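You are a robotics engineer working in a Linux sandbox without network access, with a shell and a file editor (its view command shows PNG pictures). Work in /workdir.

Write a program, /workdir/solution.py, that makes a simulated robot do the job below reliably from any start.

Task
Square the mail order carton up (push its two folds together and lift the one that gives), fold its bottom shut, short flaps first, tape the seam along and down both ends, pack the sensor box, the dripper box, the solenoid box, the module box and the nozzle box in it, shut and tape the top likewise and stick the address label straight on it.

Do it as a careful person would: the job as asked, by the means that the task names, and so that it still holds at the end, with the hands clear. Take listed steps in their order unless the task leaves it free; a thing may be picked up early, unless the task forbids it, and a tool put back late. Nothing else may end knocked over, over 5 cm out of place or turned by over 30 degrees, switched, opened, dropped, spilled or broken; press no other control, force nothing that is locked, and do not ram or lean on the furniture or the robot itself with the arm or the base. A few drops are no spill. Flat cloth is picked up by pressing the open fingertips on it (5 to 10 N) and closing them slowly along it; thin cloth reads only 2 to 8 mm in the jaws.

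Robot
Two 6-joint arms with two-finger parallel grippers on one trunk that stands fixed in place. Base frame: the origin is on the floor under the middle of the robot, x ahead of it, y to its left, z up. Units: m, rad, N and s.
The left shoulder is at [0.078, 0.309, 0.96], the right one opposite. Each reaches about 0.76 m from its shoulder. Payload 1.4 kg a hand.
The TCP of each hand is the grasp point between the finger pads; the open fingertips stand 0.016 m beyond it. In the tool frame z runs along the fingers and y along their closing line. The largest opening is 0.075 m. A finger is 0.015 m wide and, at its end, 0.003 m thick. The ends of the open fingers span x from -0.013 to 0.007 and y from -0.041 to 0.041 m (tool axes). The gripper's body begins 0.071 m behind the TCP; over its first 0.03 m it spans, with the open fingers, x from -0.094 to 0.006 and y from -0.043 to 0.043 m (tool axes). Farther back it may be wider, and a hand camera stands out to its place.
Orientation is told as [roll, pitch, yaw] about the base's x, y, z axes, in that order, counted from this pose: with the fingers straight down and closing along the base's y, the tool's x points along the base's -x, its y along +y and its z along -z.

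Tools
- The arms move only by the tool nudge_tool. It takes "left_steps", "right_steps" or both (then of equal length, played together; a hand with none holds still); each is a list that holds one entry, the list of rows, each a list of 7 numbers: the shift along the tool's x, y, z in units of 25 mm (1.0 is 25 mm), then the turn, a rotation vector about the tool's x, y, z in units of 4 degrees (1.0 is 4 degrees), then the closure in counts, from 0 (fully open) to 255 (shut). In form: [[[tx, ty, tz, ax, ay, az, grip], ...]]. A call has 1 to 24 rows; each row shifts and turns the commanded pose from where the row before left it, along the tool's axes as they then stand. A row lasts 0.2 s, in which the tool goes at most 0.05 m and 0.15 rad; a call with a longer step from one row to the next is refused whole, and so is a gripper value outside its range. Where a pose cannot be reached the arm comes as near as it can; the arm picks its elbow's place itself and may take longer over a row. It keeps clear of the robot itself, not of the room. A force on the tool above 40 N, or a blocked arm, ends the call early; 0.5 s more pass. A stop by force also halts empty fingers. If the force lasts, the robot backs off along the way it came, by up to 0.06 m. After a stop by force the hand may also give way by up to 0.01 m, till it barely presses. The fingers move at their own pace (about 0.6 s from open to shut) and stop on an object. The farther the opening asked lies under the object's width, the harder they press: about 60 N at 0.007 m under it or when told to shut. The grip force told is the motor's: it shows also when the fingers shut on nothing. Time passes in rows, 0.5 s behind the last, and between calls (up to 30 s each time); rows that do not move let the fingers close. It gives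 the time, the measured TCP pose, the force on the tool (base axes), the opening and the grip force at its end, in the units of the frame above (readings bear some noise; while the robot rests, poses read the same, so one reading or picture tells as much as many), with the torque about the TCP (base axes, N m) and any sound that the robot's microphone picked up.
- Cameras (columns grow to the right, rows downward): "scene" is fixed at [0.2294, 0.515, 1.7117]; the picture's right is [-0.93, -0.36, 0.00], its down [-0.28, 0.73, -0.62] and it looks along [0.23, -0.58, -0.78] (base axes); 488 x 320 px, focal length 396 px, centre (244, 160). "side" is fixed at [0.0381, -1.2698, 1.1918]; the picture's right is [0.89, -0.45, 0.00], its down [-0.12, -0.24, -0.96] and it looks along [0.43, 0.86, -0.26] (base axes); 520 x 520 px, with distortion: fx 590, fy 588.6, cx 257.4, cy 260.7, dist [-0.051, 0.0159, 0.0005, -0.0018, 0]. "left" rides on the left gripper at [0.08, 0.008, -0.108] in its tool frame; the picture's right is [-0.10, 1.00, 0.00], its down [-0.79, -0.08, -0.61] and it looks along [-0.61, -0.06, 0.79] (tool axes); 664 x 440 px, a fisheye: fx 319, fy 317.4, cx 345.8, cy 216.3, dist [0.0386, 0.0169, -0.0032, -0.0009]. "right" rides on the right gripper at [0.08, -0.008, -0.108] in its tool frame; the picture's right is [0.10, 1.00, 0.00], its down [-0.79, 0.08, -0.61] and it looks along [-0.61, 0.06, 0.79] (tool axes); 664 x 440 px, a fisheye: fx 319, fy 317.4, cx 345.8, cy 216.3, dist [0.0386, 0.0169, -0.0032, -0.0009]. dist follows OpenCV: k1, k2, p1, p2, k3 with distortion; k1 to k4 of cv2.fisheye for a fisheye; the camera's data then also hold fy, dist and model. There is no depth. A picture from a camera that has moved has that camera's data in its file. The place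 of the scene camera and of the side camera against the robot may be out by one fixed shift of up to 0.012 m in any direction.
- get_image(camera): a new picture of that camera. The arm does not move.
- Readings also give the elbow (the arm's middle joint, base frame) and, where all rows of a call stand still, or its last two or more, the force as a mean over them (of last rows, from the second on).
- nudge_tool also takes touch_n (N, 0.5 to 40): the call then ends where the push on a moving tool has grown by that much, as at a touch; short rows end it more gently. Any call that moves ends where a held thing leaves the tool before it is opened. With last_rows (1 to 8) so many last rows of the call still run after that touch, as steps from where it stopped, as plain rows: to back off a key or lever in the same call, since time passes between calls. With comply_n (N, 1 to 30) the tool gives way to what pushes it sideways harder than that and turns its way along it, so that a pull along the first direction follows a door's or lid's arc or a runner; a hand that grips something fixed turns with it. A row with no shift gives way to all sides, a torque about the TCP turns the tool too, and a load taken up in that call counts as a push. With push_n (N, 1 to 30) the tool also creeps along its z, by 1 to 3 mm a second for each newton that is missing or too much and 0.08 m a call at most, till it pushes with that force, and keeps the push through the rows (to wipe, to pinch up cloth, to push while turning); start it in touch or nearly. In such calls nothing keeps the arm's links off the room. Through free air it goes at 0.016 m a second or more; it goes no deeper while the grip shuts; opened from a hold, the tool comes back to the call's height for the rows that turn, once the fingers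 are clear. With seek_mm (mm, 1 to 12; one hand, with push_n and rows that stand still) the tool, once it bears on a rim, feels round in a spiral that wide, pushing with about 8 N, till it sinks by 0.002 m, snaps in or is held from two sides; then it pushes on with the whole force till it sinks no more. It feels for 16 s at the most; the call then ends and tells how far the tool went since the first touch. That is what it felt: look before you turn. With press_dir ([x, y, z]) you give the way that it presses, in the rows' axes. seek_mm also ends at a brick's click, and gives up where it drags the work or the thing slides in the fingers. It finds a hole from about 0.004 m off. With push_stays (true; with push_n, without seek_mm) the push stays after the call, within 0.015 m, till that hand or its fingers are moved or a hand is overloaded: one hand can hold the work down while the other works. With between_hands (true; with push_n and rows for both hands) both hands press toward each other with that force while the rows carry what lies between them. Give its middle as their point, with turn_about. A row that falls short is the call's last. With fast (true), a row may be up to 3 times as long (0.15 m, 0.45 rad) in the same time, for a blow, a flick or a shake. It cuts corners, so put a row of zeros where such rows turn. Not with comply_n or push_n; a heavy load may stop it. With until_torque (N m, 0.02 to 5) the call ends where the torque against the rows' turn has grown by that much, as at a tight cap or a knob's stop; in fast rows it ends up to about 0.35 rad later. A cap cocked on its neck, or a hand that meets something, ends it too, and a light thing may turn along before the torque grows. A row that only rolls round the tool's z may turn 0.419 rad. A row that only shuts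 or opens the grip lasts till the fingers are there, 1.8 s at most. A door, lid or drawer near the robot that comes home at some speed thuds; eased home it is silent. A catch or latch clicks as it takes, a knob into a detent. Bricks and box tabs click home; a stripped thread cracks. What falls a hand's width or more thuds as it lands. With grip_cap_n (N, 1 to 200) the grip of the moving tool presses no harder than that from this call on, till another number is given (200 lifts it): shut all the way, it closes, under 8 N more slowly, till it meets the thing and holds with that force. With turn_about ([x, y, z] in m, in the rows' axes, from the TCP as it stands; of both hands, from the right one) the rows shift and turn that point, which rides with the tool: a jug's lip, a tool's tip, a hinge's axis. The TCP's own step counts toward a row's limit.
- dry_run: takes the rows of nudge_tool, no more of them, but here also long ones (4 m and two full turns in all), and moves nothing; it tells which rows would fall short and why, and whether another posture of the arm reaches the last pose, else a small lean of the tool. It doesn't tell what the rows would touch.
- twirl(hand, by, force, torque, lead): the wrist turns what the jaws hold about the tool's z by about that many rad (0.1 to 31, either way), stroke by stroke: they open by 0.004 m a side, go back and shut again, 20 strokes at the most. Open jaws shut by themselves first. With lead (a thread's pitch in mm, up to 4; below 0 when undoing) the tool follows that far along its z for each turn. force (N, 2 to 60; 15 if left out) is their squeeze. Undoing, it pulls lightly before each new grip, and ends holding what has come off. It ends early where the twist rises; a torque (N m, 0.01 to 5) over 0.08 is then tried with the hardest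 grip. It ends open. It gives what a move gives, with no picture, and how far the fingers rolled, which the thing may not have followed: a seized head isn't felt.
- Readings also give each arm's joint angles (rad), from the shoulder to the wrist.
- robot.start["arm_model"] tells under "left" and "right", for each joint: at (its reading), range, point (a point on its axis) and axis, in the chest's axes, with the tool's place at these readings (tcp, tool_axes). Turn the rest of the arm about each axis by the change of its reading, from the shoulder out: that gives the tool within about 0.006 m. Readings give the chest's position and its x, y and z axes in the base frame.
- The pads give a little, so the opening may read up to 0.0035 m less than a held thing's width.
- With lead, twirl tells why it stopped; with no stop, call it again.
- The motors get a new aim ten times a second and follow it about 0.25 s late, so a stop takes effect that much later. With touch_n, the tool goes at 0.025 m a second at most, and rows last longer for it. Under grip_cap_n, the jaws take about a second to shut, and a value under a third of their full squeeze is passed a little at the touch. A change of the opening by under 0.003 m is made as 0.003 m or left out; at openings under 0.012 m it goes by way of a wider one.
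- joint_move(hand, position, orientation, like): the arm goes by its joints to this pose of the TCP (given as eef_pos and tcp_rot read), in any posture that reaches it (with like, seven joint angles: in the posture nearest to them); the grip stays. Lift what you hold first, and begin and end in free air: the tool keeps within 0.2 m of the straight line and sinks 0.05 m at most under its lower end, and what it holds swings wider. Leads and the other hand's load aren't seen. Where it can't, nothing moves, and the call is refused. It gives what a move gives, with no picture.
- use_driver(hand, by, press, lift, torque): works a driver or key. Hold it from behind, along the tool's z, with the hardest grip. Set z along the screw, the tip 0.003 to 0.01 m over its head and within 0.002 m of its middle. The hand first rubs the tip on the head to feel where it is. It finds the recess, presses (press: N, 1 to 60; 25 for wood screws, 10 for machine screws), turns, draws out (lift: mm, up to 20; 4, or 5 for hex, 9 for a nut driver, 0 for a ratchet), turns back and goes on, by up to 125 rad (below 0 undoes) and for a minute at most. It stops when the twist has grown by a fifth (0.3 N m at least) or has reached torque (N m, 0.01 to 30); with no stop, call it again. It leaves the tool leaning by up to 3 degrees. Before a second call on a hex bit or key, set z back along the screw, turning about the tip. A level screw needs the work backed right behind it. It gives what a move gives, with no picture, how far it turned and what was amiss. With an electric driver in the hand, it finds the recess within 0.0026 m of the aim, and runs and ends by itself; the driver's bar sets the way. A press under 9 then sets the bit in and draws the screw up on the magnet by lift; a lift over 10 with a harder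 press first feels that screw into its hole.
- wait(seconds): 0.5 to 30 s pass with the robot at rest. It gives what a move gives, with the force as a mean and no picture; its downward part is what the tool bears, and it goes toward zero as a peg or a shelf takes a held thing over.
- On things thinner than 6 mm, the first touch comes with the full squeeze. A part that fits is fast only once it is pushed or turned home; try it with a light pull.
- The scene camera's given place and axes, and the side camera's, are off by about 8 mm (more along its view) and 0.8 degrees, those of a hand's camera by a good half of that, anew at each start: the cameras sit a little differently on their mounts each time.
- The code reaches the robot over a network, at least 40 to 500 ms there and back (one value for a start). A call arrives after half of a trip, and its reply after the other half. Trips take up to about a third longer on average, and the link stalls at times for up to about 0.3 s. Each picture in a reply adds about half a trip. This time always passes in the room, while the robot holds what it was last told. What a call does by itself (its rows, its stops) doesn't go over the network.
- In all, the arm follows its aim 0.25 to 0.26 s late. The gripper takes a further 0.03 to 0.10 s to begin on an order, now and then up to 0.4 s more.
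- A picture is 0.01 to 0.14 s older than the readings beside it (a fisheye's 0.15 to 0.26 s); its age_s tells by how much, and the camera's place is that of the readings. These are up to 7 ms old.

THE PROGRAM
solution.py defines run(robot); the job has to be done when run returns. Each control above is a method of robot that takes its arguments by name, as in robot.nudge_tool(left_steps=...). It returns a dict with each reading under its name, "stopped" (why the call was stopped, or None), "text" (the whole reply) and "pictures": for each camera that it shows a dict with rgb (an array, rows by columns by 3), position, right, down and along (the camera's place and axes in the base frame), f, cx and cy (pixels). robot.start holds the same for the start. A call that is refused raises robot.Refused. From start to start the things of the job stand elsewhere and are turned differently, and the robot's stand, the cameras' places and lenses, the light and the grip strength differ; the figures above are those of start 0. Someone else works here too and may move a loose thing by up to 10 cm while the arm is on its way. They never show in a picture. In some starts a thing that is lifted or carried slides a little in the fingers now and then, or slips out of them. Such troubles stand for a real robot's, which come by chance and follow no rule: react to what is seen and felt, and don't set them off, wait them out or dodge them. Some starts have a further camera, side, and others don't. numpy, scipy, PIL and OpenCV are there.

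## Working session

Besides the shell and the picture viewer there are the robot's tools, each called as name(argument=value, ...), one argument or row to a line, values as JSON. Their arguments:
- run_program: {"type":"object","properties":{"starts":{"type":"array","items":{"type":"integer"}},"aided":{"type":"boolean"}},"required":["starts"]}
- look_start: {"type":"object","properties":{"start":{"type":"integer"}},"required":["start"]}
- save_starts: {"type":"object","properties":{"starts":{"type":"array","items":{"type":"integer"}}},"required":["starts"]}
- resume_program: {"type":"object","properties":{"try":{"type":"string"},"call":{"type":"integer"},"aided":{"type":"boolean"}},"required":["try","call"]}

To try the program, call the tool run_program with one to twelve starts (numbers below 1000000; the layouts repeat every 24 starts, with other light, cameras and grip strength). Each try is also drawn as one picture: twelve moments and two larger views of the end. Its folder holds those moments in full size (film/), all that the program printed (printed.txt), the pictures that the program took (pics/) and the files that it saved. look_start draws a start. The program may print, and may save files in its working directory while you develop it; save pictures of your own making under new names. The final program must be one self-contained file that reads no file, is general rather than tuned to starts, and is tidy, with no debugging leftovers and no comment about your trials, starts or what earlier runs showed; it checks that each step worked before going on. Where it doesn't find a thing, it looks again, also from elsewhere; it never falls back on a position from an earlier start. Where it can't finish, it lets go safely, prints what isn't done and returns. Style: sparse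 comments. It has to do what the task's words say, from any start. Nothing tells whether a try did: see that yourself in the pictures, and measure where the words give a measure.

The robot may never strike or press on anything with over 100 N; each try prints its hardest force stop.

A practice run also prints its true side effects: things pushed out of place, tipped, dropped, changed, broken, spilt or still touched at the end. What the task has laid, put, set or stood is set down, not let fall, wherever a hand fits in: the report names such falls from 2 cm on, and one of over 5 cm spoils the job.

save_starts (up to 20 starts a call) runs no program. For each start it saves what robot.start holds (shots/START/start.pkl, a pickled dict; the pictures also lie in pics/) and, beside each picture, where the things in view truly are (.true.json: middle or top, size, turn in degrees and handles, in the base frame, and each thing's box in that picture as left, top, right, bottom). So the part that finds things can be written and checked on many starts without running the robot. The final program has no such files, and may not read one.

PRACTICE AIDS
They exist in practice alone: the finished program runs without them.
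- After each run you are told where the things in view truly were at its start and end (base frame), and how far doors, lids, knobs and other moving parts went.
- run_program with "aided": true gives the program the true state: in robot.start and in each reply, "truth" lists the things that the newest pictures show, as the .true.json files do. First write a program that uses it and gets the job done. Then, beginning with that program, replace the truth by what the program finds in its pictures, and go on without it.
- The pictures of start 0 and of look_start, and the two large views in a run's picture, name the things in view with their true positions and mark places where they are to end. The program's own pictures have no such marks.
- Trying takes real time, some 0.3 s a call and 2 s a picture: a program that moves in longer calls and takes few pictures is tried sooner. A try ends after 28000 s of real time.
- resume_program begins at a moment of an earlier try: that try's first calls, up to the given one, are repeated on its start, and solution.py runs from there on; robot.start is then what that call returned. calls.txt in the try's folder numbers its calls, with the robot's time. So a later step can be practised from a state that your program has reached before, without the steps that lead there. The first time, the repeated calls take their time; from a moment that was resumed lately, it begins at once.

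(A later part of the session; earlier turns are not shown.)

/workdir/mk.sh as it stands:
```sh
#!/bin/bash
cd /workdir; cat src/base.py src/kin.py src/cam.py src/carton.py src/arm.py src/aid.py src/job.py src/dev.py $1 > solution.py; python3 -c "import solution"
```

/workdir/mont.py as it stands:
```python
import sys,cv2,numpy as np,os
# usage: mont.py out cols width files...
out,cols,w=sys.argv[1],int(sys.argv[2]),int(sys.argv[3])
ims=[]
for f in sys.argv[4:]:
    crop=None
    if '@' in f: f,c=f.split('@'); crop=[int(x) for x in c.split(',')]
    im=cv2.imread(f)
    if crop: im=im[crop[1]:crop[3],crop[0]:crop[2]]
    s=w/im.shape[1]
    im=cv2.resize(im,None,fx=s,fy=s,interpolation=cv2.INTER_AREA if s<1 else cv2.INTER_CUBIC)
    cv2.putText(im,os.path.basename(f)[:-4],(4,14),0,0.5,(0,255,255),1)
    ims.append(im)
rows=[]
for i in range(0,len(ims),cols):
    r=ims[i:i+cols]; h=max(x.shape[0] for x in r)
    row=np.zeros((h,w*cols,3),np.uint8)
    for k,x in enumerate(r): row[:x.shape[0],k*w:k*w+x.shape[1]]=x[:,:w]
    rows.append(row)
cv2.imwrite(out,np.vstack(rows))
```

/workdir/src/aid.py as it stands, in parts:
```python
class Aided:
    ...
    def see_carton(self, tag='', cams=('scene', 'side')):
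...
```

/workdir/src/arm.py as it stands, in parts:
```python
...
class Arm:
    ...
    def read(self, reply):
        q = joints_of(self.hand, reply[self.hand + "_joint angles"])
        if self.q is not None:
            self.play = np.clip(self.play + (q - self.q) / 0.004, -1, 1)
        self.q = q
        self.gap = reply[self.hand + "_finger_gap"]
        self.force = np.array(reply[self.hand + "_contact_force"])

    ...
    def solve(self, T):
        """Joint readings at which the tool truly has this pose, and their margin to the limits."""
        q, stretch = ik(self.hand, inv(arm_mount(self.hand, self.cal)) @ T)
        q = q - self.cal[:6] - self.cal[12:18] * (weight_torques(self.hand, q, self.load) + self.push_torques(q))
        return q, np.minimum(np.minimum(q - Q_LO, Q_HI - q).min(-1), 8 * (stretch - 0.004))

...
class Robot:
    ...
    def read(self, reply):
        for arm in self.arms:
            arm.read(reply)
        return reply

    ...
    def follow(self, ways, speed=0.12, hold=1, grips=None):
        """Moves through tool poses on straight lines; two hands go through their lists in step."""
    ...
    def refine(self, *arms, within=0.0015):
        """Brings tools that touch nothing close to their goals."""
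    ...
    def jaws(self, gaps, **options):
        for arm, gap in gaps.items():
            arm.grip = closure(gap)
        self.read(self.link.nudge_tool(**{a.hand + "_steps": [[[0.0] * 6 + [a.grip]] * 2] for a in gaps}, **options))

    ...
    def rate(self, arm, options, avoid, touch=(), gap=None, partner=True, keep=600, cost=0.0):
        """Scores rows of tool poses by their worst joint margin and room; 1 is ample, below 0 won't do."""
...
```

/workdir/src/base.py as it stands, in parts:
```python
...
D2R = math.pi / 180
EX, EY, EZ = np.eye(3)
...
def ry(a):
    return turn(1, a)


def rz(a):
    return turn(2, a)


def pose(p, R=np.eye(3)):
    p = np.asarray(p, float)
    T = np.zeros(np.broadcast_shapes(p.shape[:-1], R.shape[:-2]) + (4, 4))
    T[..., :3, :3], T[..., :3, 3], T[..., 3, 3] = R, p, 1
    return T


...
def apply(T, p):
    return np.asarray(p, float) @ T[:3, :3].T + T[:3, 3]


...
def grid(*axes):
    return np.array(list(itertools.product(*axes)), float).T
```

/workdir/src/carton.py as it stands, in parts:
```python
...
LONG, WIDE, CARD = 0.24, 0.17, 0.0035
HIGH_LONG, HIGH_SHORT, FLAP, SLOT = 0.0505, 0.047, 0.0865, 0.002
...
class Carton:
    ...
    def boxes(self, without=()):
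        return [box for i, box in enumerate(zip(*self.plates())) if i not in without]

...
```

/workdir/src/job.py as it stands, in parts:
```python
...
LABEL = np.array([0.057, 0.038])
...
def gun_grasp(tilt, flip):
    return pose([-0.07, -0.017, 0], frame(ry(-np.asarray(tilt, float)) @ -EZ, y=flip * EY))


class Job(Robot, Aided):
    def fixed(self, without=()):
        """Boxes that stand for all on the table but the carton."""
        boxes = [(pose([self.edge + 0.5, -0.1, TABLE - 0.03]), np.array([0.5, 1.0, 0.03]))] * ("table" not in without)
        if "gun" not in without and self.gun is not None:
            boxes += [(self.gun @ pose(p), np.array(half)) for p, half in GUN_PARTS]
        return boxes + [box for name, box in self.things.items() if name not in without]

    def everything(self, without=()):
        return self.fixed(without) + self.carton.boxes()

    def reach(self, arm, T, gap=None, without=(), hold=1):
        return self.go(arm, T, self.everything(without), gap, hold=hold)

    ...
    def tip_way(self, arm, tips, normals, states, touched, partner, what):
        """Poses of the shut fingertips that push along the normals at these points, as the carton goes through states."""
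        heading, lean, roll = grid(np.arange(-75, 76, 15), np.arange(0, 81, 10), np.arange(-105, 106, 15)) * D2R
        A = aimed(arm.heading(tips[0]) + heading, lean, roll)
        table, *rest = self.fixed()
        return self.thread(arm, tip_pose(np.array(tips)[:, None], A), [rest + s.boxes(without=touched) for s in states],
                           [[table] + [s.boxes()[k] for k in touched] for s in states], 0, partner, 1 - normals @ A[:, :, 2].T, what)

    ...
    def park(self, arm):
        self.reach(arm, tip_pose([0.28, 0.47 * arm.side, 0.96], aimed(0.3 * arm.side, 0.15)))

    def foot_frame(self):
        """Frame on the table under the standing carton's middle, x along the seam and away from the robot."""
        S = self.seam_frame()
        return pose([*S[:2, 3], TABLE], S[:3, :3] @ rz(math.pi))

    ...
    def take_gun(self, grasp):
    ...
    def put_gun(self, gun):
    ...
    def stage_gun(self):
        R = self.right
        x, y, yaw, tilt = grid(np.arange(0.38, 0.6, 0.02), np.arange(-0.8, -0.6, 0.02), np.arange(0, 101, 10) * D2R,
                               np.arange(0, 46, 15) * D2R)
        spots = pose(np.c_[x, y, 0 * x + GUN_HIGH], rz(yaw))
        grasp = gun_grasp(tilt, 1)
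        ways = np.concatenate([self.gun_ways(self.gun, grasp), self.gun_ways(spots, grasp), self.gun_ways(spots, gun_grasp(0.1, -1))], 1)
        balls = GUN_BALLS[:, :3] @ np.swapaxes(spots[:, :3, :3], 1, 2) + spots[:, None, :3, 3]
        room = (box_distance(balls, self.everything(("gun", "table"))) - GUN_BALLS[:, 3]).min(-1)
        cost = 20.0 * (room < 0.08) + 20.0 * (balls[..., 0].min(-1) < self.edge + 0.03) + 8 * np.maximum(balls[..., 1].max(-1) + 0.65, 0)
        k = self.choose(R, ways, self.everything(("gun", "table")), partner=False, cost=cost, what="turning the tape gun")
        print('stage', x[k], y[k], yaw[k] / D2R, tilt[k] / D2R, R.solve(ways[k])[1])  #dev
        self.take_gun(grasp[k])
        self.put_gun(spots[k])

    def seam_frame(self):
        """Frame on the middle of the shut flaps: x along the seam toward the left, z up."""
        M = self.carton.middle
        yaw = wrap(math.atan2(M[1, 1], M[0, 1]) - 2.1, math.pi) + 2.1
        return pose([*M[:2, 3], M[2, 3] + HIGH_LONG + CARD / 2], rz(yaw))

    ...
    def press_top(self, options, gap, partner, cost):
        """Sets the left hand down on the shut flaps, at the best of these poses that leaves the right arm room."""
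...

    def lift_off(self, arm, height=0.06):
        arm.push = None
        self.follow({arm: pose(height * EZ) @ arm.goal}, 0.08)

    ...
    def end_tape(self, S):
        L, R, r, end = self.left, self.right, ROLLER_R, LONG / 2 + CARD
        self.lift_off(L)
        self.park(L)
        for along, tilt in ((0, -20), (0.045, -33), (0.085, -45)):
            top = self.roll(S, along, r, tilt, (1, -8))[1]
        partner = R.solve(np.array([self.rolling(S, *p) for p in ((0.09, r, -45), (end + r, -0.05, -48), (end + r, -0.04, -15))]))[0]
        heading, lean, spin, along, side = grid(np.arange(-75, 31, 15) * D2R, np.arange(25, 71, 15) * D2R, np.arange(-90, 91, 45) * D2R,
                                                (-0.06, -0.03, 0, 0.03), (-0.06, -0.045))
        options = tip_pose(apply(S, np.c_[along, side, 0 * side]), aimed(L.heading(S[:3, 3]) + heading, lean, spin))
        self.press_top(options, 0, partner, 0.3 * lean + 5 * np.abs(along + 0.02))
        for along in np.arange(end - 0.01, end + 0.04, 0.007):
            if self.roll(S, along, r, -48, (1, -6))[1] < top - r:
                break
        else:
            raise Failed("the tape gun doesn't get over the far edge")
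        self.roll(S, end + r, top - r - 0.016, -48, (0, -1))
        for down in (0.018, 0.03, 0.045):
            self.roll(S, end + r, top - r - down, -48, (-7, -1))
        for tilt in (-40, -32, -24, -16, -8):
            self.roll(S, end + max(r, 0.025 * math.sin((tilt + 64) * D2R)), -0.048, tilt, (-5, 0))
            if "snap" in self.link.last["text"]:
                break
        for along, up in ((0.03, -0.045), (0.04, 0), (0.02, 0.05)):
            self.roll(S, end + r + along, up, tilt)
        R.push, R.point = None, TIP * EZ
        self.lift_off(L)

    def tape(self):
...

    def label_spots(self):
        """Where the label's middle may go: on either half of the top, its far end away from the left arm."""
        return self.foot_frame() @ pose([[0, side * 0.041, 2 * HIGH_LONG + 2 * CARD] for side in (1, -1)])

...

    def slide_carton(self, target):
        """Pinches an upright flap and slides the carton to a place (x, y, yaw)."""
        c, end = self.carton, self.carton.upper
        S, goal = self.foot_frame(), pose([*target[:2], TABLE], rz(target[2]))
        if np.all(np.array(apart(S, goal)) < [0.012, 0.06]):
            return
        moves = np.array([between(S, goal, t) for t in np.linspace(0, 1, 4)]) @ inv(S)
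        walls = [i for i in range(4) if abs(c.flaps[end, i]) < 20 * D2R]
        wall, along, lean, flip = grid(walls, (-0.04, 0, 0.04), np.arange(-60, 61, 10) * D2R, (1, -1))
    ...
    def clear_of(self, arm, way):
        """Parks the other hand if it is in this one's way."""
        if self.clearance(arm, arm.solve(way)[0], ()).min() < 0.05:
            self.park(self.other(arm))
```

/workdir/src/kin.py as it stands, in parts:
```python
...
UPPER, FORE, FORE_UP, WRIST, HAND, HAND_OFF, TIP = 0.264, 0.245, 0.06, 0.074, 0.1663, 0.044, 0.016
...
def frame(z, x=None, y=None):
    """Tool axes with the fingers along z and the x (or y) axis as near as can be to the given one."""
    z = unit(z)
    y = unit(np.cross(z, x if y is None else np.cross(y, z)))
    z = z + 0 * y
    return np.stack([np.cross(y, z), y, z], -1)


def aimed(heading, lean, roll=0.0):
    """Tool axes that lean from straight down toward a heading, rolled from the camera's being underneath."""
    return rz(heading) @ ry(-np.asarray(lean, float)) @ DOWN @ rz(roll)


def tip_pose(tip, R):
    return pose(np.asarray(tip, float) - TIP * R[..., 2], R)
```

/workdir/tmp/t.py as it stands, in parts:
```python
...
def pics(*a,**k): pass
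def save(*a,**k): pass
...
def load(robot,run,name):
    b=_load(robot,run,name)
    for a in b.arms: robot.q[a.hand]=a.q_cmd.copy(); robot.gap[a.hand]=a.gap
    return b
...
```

resume_program(
  try="056_start0",
  call=621,
  aided=true,
)

```text
start 0: the program ran to its end; ended at 1220 s after 25 calls; force stops 0; side effects: order label is still touched; picture: runs/058_start0/film.png
truly, at the start (base frame, m): mail order carton middle [0.53, -0.195, 0.742], turned -90.0 degrees; sensor box middle [0.725, -0.097, 0.76], turned -152.0 degrees; mail order carton inside top [0.485, -0.195, 0.828], turned -90.0 degrees; dripper box middle [0.408, 0.034, 0.757], turned 169.0 degrees; solenoid box middle [0.668, 0.163, 0.76], turned 23.0 degrees; module box middle [0.424, 0.176, 0.756], turned -95.0 degrees; nozzle box middle [0.62, -0.018, 0.755], turned 13.0 degrees; address label middle [0.705, 0.045, 0.815], turned -90.0 degrees; mail order carton front bottom flap middle [0.436, -0.195, 0.742], turned to 0.0 degrees (shut 90.0, open 0.0); mail order carton left bottom flap middle [0.44, -0.16, 0.749], turned to 0.0 degrees (shut 90.0, open 0.0); mail order carton back bottom flap middle [0.436, -0.365, 0.752], turned to 0.0 degrees (shut 90.0, open 0.0); mail order carton left wall middle [0.53, -0.16, 0.749], turned to 2.0 degrees (shut 90.0, open 0.0); mail order carton right bottom flap middle [0.44, -0.4, 0.745], turned to -0.0 degrees (shut 90.0, open 0.0); mail order carton back wall middle [0.53, -0.365, 0.752], turned to 178.0 degrees (shut 90.0, open 0.0); mail order carton right wall middle [0.53, -0.4, 0.745], turned to 2.0 degrees (shut 90.0, open 0.0); mail order carton left top flap middle [0.62, -0.16, 0.749], turned to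 0.0 degrees (shut 90.0, open 0.0)
truly, at the end (base frame, m): mail order carton middle [0.517, -0.071, 0.792], turned -36.0 degrees; address label middle [0.483, -0.099, 0.903], turned -125.0 degrees; mail order carton front top flap middle [0.492, -0.106, 0.843], turned to 90.3 degrees (shut 90.0, open 0.0); mail order carton left top flap middle [0.402, -0.096, 0.839], turned to 90.1 degrees (shut 90.0, open 0.0); mail order carton back top flap middle [0.439, -0.176, 0.843], turned to 90.2 degrees (shut 90.0, open 0.0); mail order carton left wall middle [0.367, -0.07, 0.792], turned to 90.6 degrees (shut 90.0, open 0.0); mail order carton right top flap middle [0.53, -0.187, 0.839], turned to 90.0 degrees (shut 90.0, open 0.0); mail order carton back wall middle [0.414, -0.211, 0.792], turned to 89.4 degrees (shut 90.0, open 0.0); mail order carton left bottom flap middle [0.402, -0.096, 0.745], turned to 89.7 degrees (shut 90.0, open 0.0); mail order carton back bottom flap middle [0.439, -0.176, 0.742], turned to 90.0 degrees (shut 90.0, open 0.0); mail order carton right wall middle [0.565, -0.213, 0.792], turned to 90.6 degrees (shut 90.0, open 0.0); label feeder middle [0.731, 0.045, 0.777], turned -90.0 degrees; red tape gun middle [0.513, -0.653, 0.769], turned 13.0 degrees
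truly, parts that move: mail order carton front bottom flap turns from 90 (shut) to 0 (open) degrees: 0 at the start, 0 to 90 on the way, 90 at the end; mail order carton left bottom flap turns from 90 (shut) to 0 (open) degrees: 0 at the start, 0 to 89.7 on the way, 89.7 at the end; mail order carton back bottom flap turns from 90 (shut) to 0 (open) degrees: 0 at the start, 0 to 90 on the way, 90 at the end; mail order carton left wall turns from 90 (shut) to 0 (open) degrees: 2 at the start, 2 to 90.6 on the way, 90.6 at the end; mail order carton right bottom flap turns from 90 (shut) to 0 (open) degrees: -0 at the start, -0 to -0 on the way, -0 at the end; mail order carton back wall turns from 90 (shut) to 0 (open) degrees: 178 at the start, 89.4 to 178 on the way, 89.4 at the end; mail order carton right wall turns from 90 (shut) to 0 (open) degrees: 2 at the start, 2 to 90.6 on the way, 90.6 at the end; mail order carton left top flap turns from 90 (shut) to 0 (open) degrees: 0 at the start, 0 to 90.1 on the way, 90.1 at the end
label 0.9874767148062682 1.0 0.0 25.0 1.0
{'name': 'address label', 'centre': [0.679, 0.053, 0.854], 'size': [0.076, 0.114, 0.0], 'yaw': -89.0, 'tilt': 40, 'foot_top_z': [0.82, 0.887]} 0.0004
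checkpoint label call 639
{'name': 'address label', 'centre': [0.483, -0.099, 0.903], 'size': [0.076, 0.114, 0.0], 'yaw': -125.0, 'tilt': 48, 'foot_top_z': [0.863, 0.943]} [ 0.456 -0.084  0.937]
checkpoint hover call 646
```

```bash
cd /workdir && R=runs/058_start0; python3 mont.py tmp/m.png 3 440 $R/l0_left.png@150,50,550,350 $R/l1_left.png@150,50,550,350 $R/l2_left.png@150,50,550,350 $R/l2_side.png@200,180,400,330 $R/l3_left.png@150,50,550,350 $R/l3_side.png@100,150,340,330
```

```text
(no output)
```

View /workdir/tmp/m.png

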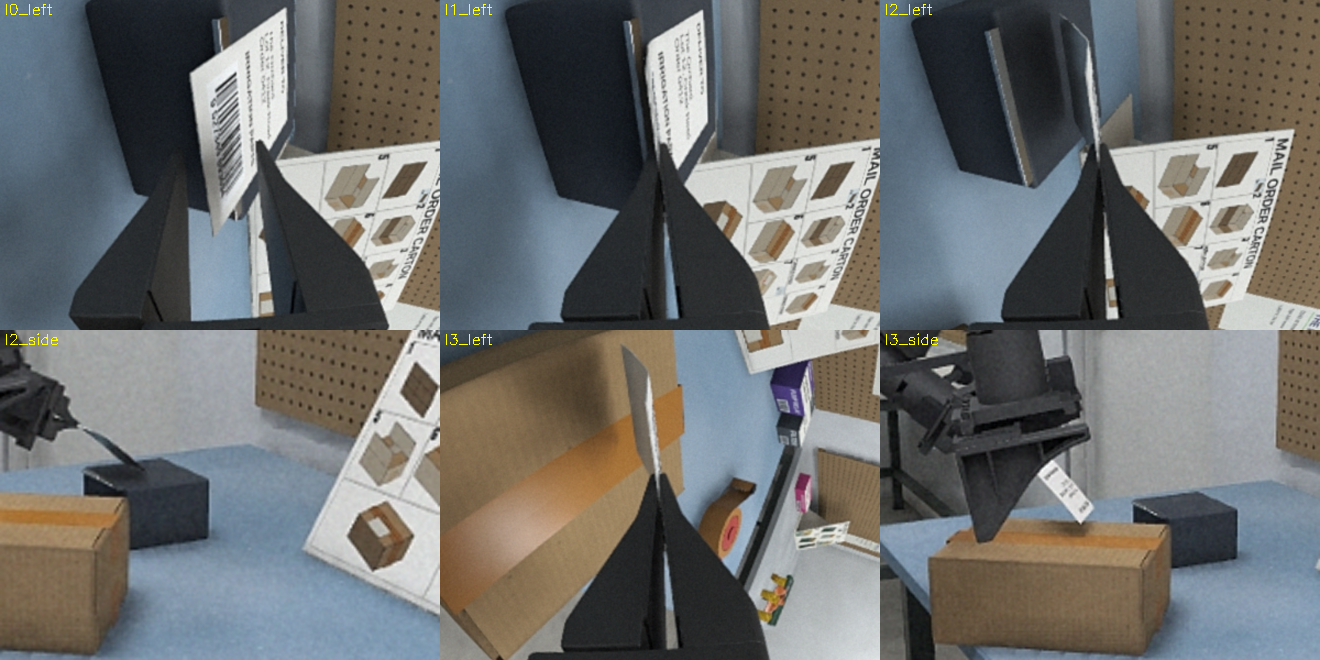

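```bash
cd /workdir && python3 - <<'E'
s=open('src/job.py').read()
a=s.index("    def label_spots(self):"); b=s.index("    def slide_carton(self, target):")
s=s[:a]+'''    def label_spot(self):
        """Where the label's middle goes: on the left half of the top, its long side along the seam."""
        return self.foot_frame() @ pose([0, 0.04, 2 * HIGH_LONG + 2 * CARD])

    def label_way(self, spot, grasp):
        """Tool poses that touch the label's far edge down, lay it flat from there and draw away."""
        steps = ((0.076, 0.1, 25), (0.076, 0.07, 25), (0.077, 0.056, 25), (0.089, 0.038, 25), (0.096, 0.02, 25), (0.098, 0.009, 27),
                 (0.098, 0.014, 27), (0.135, 0.022, 27), (0.14, 0.08, 27))
        return np.stack([spot @ tip_pose([LABEL[0] - back, 0, up], ry(pitch * D2R) @ grasp) for back, up, pitch in steps], -3)

    def take_label(self):
        L, P = self.left, self.label
        heading, pitch, flip = grid(np.arange(-30, 31, 10) * D2R, np.arange(5, 31, 5) * D2R, (1, -1))
        grasp = frame(rz(heading)[..., 0], y=flip[:, None] * EZ)
        T = P @ tip_pose([0.016 - LABEL[0], 0, 0], ry(pitch) @ grasp)
        pick = np.stack([pose(-0.04 * P[:3, 0]) @ T, T, pose(0.04 * EZ) @ T, pose(0.1 * EZ) @ T], 1)
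        feeder = (P @ pose([0.026, 0, -0.0375]), np.array([0.059, 0.06, 0.0375]))
        score = np.minimum(self.rate(L, pick, self.everything(("feeder",)), [feeder], 0.03, False),
                           self.rate(L, self.label_way(self.label_spot(), grasp), self.fixed(), self.carton.boxes(), 0.0, False))
        k = np.argmax(score - np.abs(heading) - pitch)
        print('label', score[k], heading[k] / D2R, pitch[k] / D2R, flip[k])  #dev
        self.clear_of(L, pick[k])
        self.reach(L, pick[k, 0], 0.03)
        self.refine(L, within=0.002)
        self.follow({L: pick[k, 1]}, 0.05)
        self.refine(L, within=0.002)
        self.jaws({L: 0}, grip_cap_n=20)
        self.follow({L: pick[k, 2:]}, 0.05)
        self.grasp = grasp[k]
        sheet = np.c_[grid((0.025, 0.055, 0.085), (-0.022, 0.022)).T, np.zeros(6)] @ ry(0.23).T
        L.held = np.c_[sheet @ grasp[k] + TIP * EZ, np.full(6, 0.02)]

    def stick_label(self):
        L, R, spot = self.left, self.right, self.label_spot()
        way = self.label_way(spot, self.grasp)
        tips = apply(spot, [[0.03, 0, 0.07], [0.03, 0, 0.015], [0.03, 0, 0], [0.052, 0, 0], [-0.005, 0, 0]])
        self.reach(L, way[0])
        self.follow({L: way[1]}, 0.06)
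        self.refine(L)
        L.held = None
        press = self.tip_way(R, tips, np.tile(-EZ, (5, 1)), [self.carton] * 5, range(12), [L.solve(way[5])[0]] * 5, "pressing the label")
        for k in range(2, 6):
            self.follow({L: way[k]}, 0.03)
            pics(self, 'm%d' % k, ('side',)); print(self.link.truth['address label'], L.tip)  #dev
        self.reach(R, press[0], 0)
        self.follow({R: press[1]}, 0.06)
        self.refine(R, within=0.003)
        R.push = -5 * EZ
        self.follow({R: press[2:]}, 0.04)
        pics(self, 'm6', ('side', 'scene')); print(self.link.truth['address label'], R.tip)  #dev
        self.follow({L: way[6]}, 0.04, grips={L: 0.014})
        pics(self, 'm7', ('side', 'left')); print(self.link.truth['address label'], L.tip)  #dev
        self.follow({L: way[7:]}, 0.04)
        pics(self, 'm8', ('side', 'left')); print(self.link.truth['address label'], L.tip)  #dev
        self.park(L)
        ribs = [(x, y, 0) for x in np.linspace(-0.052, 0.052, 5) for y in (0, 0.036, -0.036, 0)]
        self.follow({R: [pose(spot[:3, :3] @ (np.array(p) - [-0.005, 0, 0])) @ press[-1] for p in ribs]}, 0.06)
        self.lift_off(R)

'''+s[b:]
open('src/job.py','w').write(s)
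E
cat > exp21.py <<'E'
def run(robot):
    b=load(robot,56,'taped'); L,R=b.arms; b.label=pose([0.705,0.045,0.815])
    b.park(R)
    b.take_label(); save(b,'label'); print(b.label_spot()[:3,3])
    b.stick_label(); b.park(R)
    pics(b,'m9',('side','scene')); print(b.link.truth['address label']); b.see_carton(); save(b,'stuck')
E
./mk.sh exp21.py
```

```text
(no output)
```

resume_program(
  try="056_start0",
  call=621,
  aided=true,
)

```text
start 0: the program ran to its end; ended at 1277 s after 47 calls; force stops 0; side effects: none; picture: runs/059_start0/film.png
truly, at the start (base frame, m): mail order carton middle [0.53, -0.195, 0.742], turned -90.0 degrees; sensor box middle [0.725, -0.097, 0.76], turned -152.0 degrees; mail order carton inside top [0.485, -0.195, 0.828], turned -90.0 degrees; dripper box middle [0.408, 0.034, 0.757], turned 169.0 degrees; solenoid box middle [0.668, 0.163, 0.76], turned 23.0 degrees; module box middle [0.424, 0.176, 0.756], turned -95.0 degrees; nozzle box middle [0.62, -0.018, 0.755], turned 13.0 degrees; address label middle [0.705, 0.045, 0.815], turned -90.0 degrees; mail order carton front bottom flap middle [0.436, -0.195, 0.742], turned to 0.0 degrees (shut 90.0, open 0.0); mail order carton left bottom flap middle [0.44, -0.16, 0.749], turned to 0.0 degrees (shut 90.0, open 0.0); mail order carton back bottom flap middle [0.436, -0.365, 0.752], turned to 0.0 degrees (shut 90.0, open 0.0); mail order carton left wall middle [0.53, -0.16, 0.749], turned to 2.0 degrees (shut 90.0, open 0.0); mail order carton right bottom flap middle [0.44, -0.4, 0.745], turned to -0.0 degrees (shut 90.0, open 0.0); mail order carton back wall middle [0.53, -0.365, 0.752], turned to 178.0 degrees (shut 90.0, open 0.0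); mail order carton right wall middle [0.53, -0.4, 0.745], turned to 2.0 degrees (shut 90.0, open 0.0); mail order carton left top flap middle [0.62, -0.16, 0.749], turned to 0.0 degrees (shut 90.0, open 0.0)
truly, at the end (base frame, m): mail order carton middle [0.524, -0.057, 0.792], turned -4.0 degrees; address label middle [0.519, -0.1, 0.846], turned -94.0 degrees; red tape gun middle [0.513, -0.653, 0.769], turned 13.0 degrees; mail order carton back wall middle [0.508, -0.23, 0.792], turned to 89.4 degrees (shut 90.0, open 0.0); mail order carton back top flap middle [0.511, -0.187, 0.843], turned to 90.1 degrees (shut 90.0, open 0.0); mail order carton left top flap middle [0.437, -0.138, 0.839], turned to 89.9 degrees (shut 90.0, open 0.0); mail order carton left wall middle [0.394, -0.135, 0.792], turned to 90.6 degrees (shut 90.0, open 0.0); mail order carton left bottom flap middle [0.437, -0.138, 0.745], turned to 89.7 degrees (shut 90.0, open 0.0); mail order carton back bottom flap middle [0.511, -0.187, 0.742], turned to 90.0 degrees (shut 90.0, open 0.0)
truly, parts that move: mail order carton front bottom flap turns from 90 (shut) to 0 (open) degrees: 0 at the start, 0 to 0 on the way, 0 at the end; mail order carton left bottom flap turns from 90 (shut) to 0 (open) degrees: 0 at the start, 0 to 89.7 on the way, 89.7 at the end; mail order carton back bottom flap turns from 90 (shut) to 0 (open) degrees: 0 at the start, 0 to 90 on the way, 90 at the end; mail order carton left wall turns from 90 (shut) to 0 (open) degrees: 2 at the start, 2 to 90.6 on the way, 90.6 at the end; mail order carton right bottom flap turns from 90 (shut) to 0 (open) degrees: -0 at the start, -0 to -0 on the way, -0 at the end; mail order carton back wall turns from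 90 (shut) to 0 (open) degrees: 178 at the start, 89.4 to 178 on the way, 89.4 at the end; mail order carton right wall turns from 90 (shut) to 0 (open) degrees: 2 at the start, 2 to 90.6 on the way, 90.6 at the end; mail order carton left top flap turns from 90 (shut) to 0 (open) degrees: 0 at the start, 0 to 90.1 on the way, 89.9 at the end
label 0.9874767148062682 0.0 25.0 1.0
checkpoint label call 630
[ 0.489 -0.109  0.848]
{'name': 'address label', 'centre': [0.503, -0.113, 0.88], 'size': [0.076, 0.114, 0.0], 'yaw': -125.0, 'tilt': 39, 'foot_top_z': [0.847, 0.913]} [ 0.474 -0.096  0.906]
{'name': 'address label', 'centre': [0.498, -0.11, 0.87], 'size': [0.076, 0.114, 0.0], 'yaw': -125.0, 'tilt': 28, 'foot_top_z': [0.845, 0.895]} [ 0.464 -0.09   0.887]
{'name': 'address label', 'centre': [0.494, -0.108, 0.861], 'size': [0.076, 0.114, 0.0], 'yaw': -125.0, 'tilt': 17, 'foot_top_z': [0.844, 0.878]} [ 0.458 -0.087  0.871]
{'name': 'address label', 'centre': [0.493, -0.107, 0.857], 'size': [0.076, 0.114, 0.0], 'yaw': -125.0, 'tilt': 8, 'foot_top_z': [0.844, 0.869]} [ 0.456 -0.086  0.862]
{'name': 'address label', 'centre': [0.492, -0.105, 0.854], 'size': [0.076, 0.114, 0.0], 'yaw': -125.0, 'tilt': 0, 'foot_top_z': [0.845, 0.863]} [ 0.491 -0.115  0.847]
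{'name': 'address label', 'centre': [0.492, -0.105, 0.854], 'size': [0.076, 0.114, 0.0], 'yaw': -125.0, 'tilt': 0, 'foot_top_z': [0.845, 0.863]} [ 0.456 -0.084  0.862]
{'name': 'address label', 'centre': [0.49, -0.104, 0.846], 'size': [0.076, 0.114, 0.0], 'yaw': -125.0, 'tilt': 0, 'foot_top_z': [0.844, 0.847]} [ 0.421 -0.061  0.931]
   reach right -0.05 [ 0.296  1.28  -1.315  0.014  0.021  1.774]
   reach right -0.04 [ 0.25   1.025 -1.056  0.009  0.018  1.728]
{'name': 'address label', 'centre': [0.519, -0.1, 0.846], 'size': [0.076, 0.114, 0.0], 'yaw': -94.0, 'tilt': 0, 'foot_top_z': [0.845, 0.847]}
[668 1276s]  mid [ 0.516 -0.144  0.792] X [-0.  0.  1.] Y [-1.    0.08 -0.  ] shear 91 flaps [90 90 90 90] [90 90 90 90]
checkpoint stuck call 668
```

```bash
cd /workdir && R=runs/059_start0; python3 mont.py tmp/m.png 3 440 $R/m5_side.png@100,150,340,330 $R/m6_side.png@100,150,340,330 $R/m6_scene.png@170,80,370,230 $R/m8_side.png@100,150,340,330 $R/m8_left.png@150,50,550,350 $R/m9_scene.png@170,100,370,250 $R/film/09*@170,60,400,250 $R/film/10*@170,60,400,250 $R/film/08*@170,60,400,250; tail -12 $R/calls.txt | tr '\n' ';'
```

```text
657 1251.1 s nudge_tool;658 1252.5 s nudge_tool;659 1258.1 s nudge_tool;660 1263.5 s nudge_tool;661 1268.8 s nudge_tool;662 1270.4 s nudge_tool;663 1272.0 s nudge_tool;664 1276.2 s nudge_tool;665 1276.3 s get_image;666 1276.5 s get_image;667 1276.6 s get_image;668 1276.8 s get_image;[ WARN:0@0.046] global loadsave.cpp:275 findDecoder imread_('runs/059_start0/film/09*'): can't open/read file: check file path/integrity
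Traceback (most recent call last):
  File "/workdir/mont.py", line 9, in <module>
    if crop: im=im[crop[1]:crop[3],crop[0]:crop[2]]
                ~~^^^^^^^^^^^^^^^^^^^^^^^^^^^^^^^^^
TypeError: 'NoneType' object is not subscriptable
```

View /workdir/tmp/m.png

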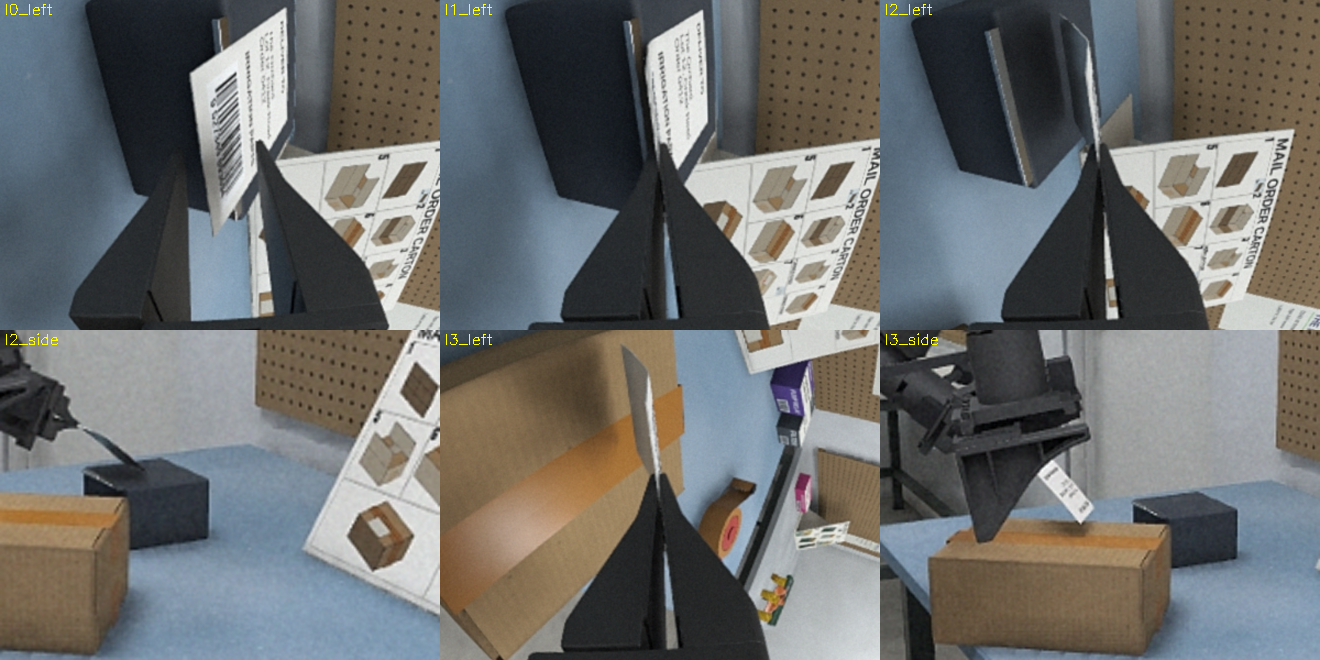

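```bash
cd /workdir && R=runs/059_start0; F=($R/film/*); python3 mont.py tmp/m.png 3 400 $R/m6_side.png@100,150,340,330 $R/m8_left.png@150,50,550,350 $R/m9_scene.png@170,100,370,250 ${F[8]}@200,80,500,305 ${F[9]}@200,80,500,305 ${F[10]}@200,80,500,305
```

```text
(no output)
```

View /workdir/tmp/m.png

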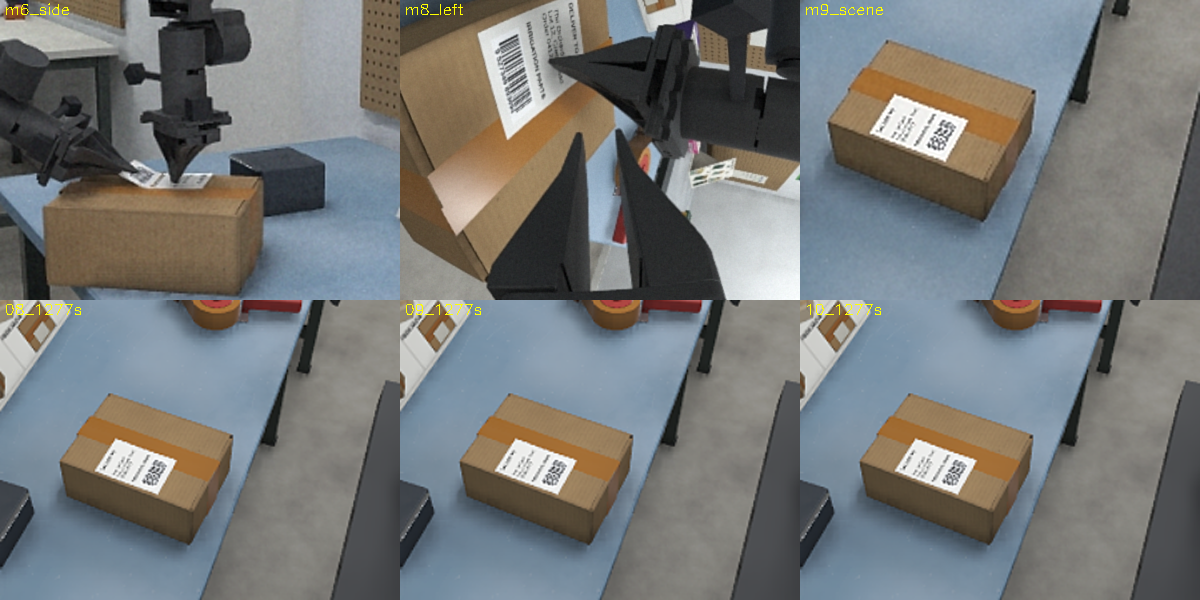

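```bash
cd /workdir && python3 - <<'E'
s=open('src/job.py').read()
s=s.replace('''        heading, lean, spin, along, side = grid(np.arange(-75, 31, 15) * D2R, np.arange(25, 71, 15) * D2R, np.arange(-90, 91, 45) * D2R,
                                                (-0.06, -0.03, 0, 0.03), (-0.06, -0.045))
        options = tip_pose(apply(S, np.c_[along, side, 0 * side]), aimed(L.heading(S[:3, 3]) + heading, lean, spin))
        self.press_top(options, 0, partner, 0.3 * lean + 5 * np.abs(along + 0.02))
''','''        self.brace(partner)
''')
s=s.replace('''    def lift_off(self''','''    def brace(self, partner):
        """Holds the shut carton down by the left half of its top, clear of these postures of the right arm."""
        S = self.seam_frame()
        heading, lean, spin, along, side = grid(np.arange(-75, 31, 15) * D2R, np.arange(25, 71, 15) * D2R, np.arange(-90, 91, 45) * D2R,
                                                (-0.06, -0.03, 0, 0.03, 0.06), (-0.06, -0.045))
        options = tip_pose(apply(S, np.c_[along, side, 0 * side]), aimed(self.left.heading(S[:3, 3]) + heading, lean, spin))
        self.press_top(options, 0, partner, 0.3 * lean + 5 * np.abs(along + 0.02))

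    def lift_off(self''')
s=s.replace("on the left half of the top, its long side","on the right half of the top, its long side").replace("pose([0, 0.04, 2 * HIGH_LONG + 2 * CARD])","pose([0, -0.04, 2 * HIGH_LONG + 1.5 * CARD])")
a=s.index("    def stick_label(self):"); b=s.index("    def slide_carton(self, target):")
s=s[:a]+'''    def stick_label(self):
        L, R, spot = self.left, self.right, self.label_spot()
        way = self.label_way(spot, self.grasp)
        press = [(0.03, 0, 0.07), (0.03, 0, 0.015), (0.03, 0, 0), (0, 0, 0)]
        rub = [(x, y, 0) for y, s in ((0, 1), (0.028, -1), (-0.028, 1)) for x in (-0.058 * s, 0, 0.058 * s)]
        apart_from = [L.solve(way[5])[0]] * len(press) + [False] * len(rub)
        tips = apply(spot, press + rub)
        poses = self.tip_way(R, tips, np.tile(-EZ, (len(tips), 1)), [self.carton] * len(tips), range(12), apart_from, "pressing the label")
        self.reach(L, way[0])
        self.follow({L: way[1]}, 0.06)
        self.refine(L)
        L.held = None
        self.follow({L: way[2:6]}, 0.03)
        self.reach(R, poses[0], 0)
        self.follow({R: poses[1]}, 0.06)
        self.refine(R, within=0.003)
        R.push = -5 * EZ
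        self.follow({R: poses[2:4]}, 0.04)
        self.follow({L: way[6]}, 0.04, grips={L: 0.014})
        self.follow({L: way[7:]}, 0.04)
        self.brace(R.solve(poses[3:])[0])
        self.follow({R: poses[4:]}, 0.05)
        self.lift_off(R)
        self.lift_off(L)

'''+s[b:]
s=s.replace('''        self.take_gun(grasp[k])
        self.put_gun(spots[k])
''','''        self.home, self.home_grasp = self.gun, grasp[k]
        self.take_gun(grasp[k])
        self.put_gun(spots[k])
''')
open('src/job.py','w').write(s)
E
cat > exp21.py <<'E'
def run(robot):
    b=load(robot,56,'top'); L,R=b.arms; b.label=pose([0.705,0.045,0.815]); b.verbose=1
    b.tape(); save(b,'taped')
    b.take_gun(gun_grasp(0.52,1)); b.put_gun(pose([0.564, -0.616, 0.769], rz(10 * D2R))); b.park(R)
    b.take_label(); save(b,'label'); print(b.label_spot()[:3,3])
    b.stick_label(); b.park(R); b.park(L)
    pics(b,'m9',('side','scene')); print(b.link.truth['address label']); b.see_carton(); save(b,'stuck')
E
./mk.sh exp21.py
```

```text
(no output)
```

resume_program(
  try="056_start0",
  call=559,
  aided=true,
)

```text
start 0: the program ran to its end; ended at 1301 s after 115 calls; force stops 0; side effects: none; picture: runs/060_start0/film.png
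truly, at the start (base frame, m): mail order carton middle [0.53, -0.195, 0.742], turned -90.0 degrees; sensor box middle [0.725, -0.097, 0.76], turned -152.0 degrees; mail order carton inside top [0.485, -0.195, 0.828], turned -90.0 degrees; dripper box middle [0.408, 0.034, 0.757], turned 169.0 degrees; solenoid box middle [0.668, 0.163, 0.76], turned 23.0 degrees; module box middle [0.424, 0.176, 0.756], turned -95.0 degrees; nozzle box middle [0.62, -0.018, 0.755], turned 13.0 degrees; address label middle [0.705, 0.045, 0.815], turned -90.0 degrees; mail order carton front bottom flap middle [0.436, -0.195, 0.742], turned to 0.0 degrees (shut 90.0, open 0.0); mail order carton left bottom flap middle [0.44, -0.16, 0.749], turned to 0.0 degrees (shut 90.0, open 0.0); mail order carton back bottom flap middle [0.436, -0.365, 0.752], turned to 0.0 degrees (shut 90.0, open 0.0); mail order carton left wall middle [0.53, -0.16, 0.749], turned to 2.0 degrees (shut 90.0, open 0.0); mail order carton right bottom flap middle [0.44, -0.4, 0.745], turned to -0.0 degrees (shut 90.0, open 0.0); mail order carton back wall middle [0.53, -0.365, 0.752], turned to 178.0 degrees (shut 90.0, open 0.0); mail order carton right wall middle [0.53, -0.4, 0.745], turned to 2.0 degrees (shut 90.0, open 0.0); mail order carton left top flap middle [0.62, -0.16, 0.749], turned to 0.0 degrees (shut 90.0, open 0.0)
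truly, at the end (base frame, m): mail order carton middle [0.518, -0.074, 0.792], turned -34.0 degrees; sensor box middle [0.511, -0.208, 0.767], turned 143.0 degrees; mail order carton inside top [0.469, -0.146, 0.748], turned -34.0 degrees; dripper box middle [0.514, -0.214, 0.805], turned 145.0 degrees; solenoid box middle [0.556, -0.164, 0.799], turned 142.0 degrees; module box middle [0.558, -0.17, 0.763], turned -37.0 degrees; address label middle [0.452, -0.172, 0.846], turned -122.0 degrees; mail order carton back wall middle [0.419, -0.217, 0.792], turned to 89.3 degrees (shut 90.0, open 0.0); mail order carton back top flap middle [0.443, -0.181, 0.843], turned to 90.1 degrees (shut 90.0, open 0.0); red tape gun middle [0.559, -0.616, 0.769], turned 10.0 degrees; mail order carton right top flap middle [0.534, -0.189, 0.839], turned to 89.9 degrees (shut 90.0, open 0.0); mail order carton back bottom flap middle [0.443, -0.181, 0.742], turned to 90.0 degrees (shut 90.0, open 0.0); mail order carton left top flap middle [0.403, -0.102, 0.839], turned to 89.9 degrees (shut 90.0, open 0.0); mail order carton right wall middle [0.569, -0.214, 0.792], turned to 90.7 degrees (shut 90.0, open 0.0); mail order carton front top flap middle [0.494, -0.11, 0.843], turned to 90.2 degrees (shut 90.0, open 0.0); mail order carton left wall middle [0.367, -0.078, 0.792], turned to 90.7 degrees (shut 90.0, open 0.0)
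truly, parts that move: mail order carton front bottom flap turns from 90 (shut) to 0 (open) degrees: 0 at the start, 0 to 90.1 on the way, 90 at the end; mail order carton left bottom flap turns from 90 (shut) to 0 (open) degrees: 0 at the start, 0 to 0 on the way, 0 at the end; mail order carton back bottom flap turns from 90 (shut) to 0 (open) degrees: 0 at the start, 0 to 90.2 on the way, 90 at the end; mail order carton left wall turns from 90 (shut) to 0 (open) degrees: 2 at the start, 2 to 91.8 on the way, 90.7 at the end; mail order carton right bottom flap turns from 90 (shut) to 0 (open) degrees: -0 at the start, -0 to 89.9 on the way, 89.7 at the end; mail order carton back wall turns from 90 (shut) to 0 (open) degrees: 178 at the start, 88.2 to 178 on the way, 89.3 at the end; mail order carton right wall turns from 90 (shut) to 0 (open) degrees: 2 at the start, 2 to 91.8 on the way, 90.7 at the end; mail order carton left top flap turns from 90 (shut) to 0 (open) degrees: 0 at the start, 0 to 149 on the way, 89.9 at the end
-0.15 ]
  roll [-134.  -40.  -10.] (0, 0) -> [-136.   -0.  -38.] [-1.  -1.5 -2. ]
   [581] heard: rip
  roll [-134.  -40.  -10.] (7, 0) -> [-135.   -2.  -36.] [ 6.  -1.  -1.5]
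   [582] heard: rip
  roll [-134.  -12.  -10.] (7, 1) -> [-133.   -1.  -16.] [6.5 1.  1. ]
  roll [-133.   -2.  -10.] (5, 1) -> [-133.   -0.   -3.] [4.5 0.  0.5]
   [584] heard: rip
  roll [-133.    3.  -10.] (5, 1) -> [-127.   -0.    5.] [ 4.  -0.5 -0.5]
  roll [-133.    8.  -10.] (5, 1) -> [-109.    1.   11.] [ 2.5 -1.5 -2.5]
   [586] heard: rip
  roll [-100.   11.  -10.] (1, -8) -> [-83.   3.   9.] [ -0.5  -1.5 -11. ]
   [587] heard: rip
  roll [-70.  11. -10.] (1, -8) -> [-54.   3.   8.] [ -0.5  -1.5 -10. ]
   [588] heard: rip
  roll [-40.  11. -10.] (1, -8) -> [-22.   3.   8.] [ -0.5  -2.  -10. ]
   [591] heard: rip, rip
  roll [  0.  11. -20.] (1, -8) -> [15.  0.  8.] [ -1.   -2.5 -10.5]
   [592] heard: rip, rip
  roll [ 45.  11. -33.] (1, -8) -> [58.  1.  7.] [ -2.   -4.  -11.5]
   [593] heard: rip, rip
  roll [ 85.  11. -45.] (1, -8) -> [93. -6.  6.] [ 1.  1. -7.]
hold 1.0 0.034 [-0.604  0.903 -0.318 -1.455  0.607  0.559]
   [600] heard: rip
  roll [114.  11. -48.] (1, -6) -> [134.  16. -29.] [ 0.  1. -1.]
  roll [134. -21. -48.] (0, -1) -> [139.  -7. -26.] [-1.  -0.5 -0.5]
   [602] heard: rip
  roll [134. -23. -48.] (-7, -1) -> [130.  -4. -22.] [-6.5  0.5 -0.5]
   [603] heard: rip
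  roll [134. -35. -48.] (-7, -1) -> [130.   1. -39.] [-5.5  1.5  1.5]
   [604] heard: rip, snap, rip
  roll [134. -50. -48.] (-7, -1) -> [131.   3. -56.] [-6.   0.5  1.5]
   [605] heard: snap, rip, snap
  roll [134. -48. -40.] (-5, 0) -> [132.  -9. -38.] [-6.5 -2.  -3. ]
  roll [164. -45. -40.] (0, 0) -> [169.   1. -52.] [0.  2.  2.5]
  roll [175.   0. -40.] (0, 0) -> [176.  -1.   2.] [-1. -1. -1.]
  roll [154.  50. -40.] (0, 0) -> [160.  -2.  51.] [-2.  -2.5 -2.5]
   reach right -0.05 [-0.872  1.173 -0.833 -0.416 -0.061  2.109]
   reach right -0.05 [-0.874  1.185 -0.784 -0.475 -0.054  2.107]
few parts seen
checkpoint taped call 621
label 0.9874767148062682 0.0 25.0 1.0
checkpoint label call 645
[ 0.442 -0.174  0.846]
   tight pressing the label right -0.2
hold 1.0 0.004 [-0.551  0.994 -0.452 -1.386  0.644 -0.181]
{'name': 'address label', 'centre': [0.452, -0.172, 0.846], 'size': [0.076, 0.114, 0.0], 'yaw': -122.0, 'tilt': 0, 'foot_top_z': [0.845, 0.847]}
[674 1300s]  mid [ 0.468 -0.146  0.792] X [0. 0. 1.] Y [-0.83  0.56  0.  ] shear 91 flaps [90 90 90 90] [90 90 90 90]
checkpoint stuck call 674
```

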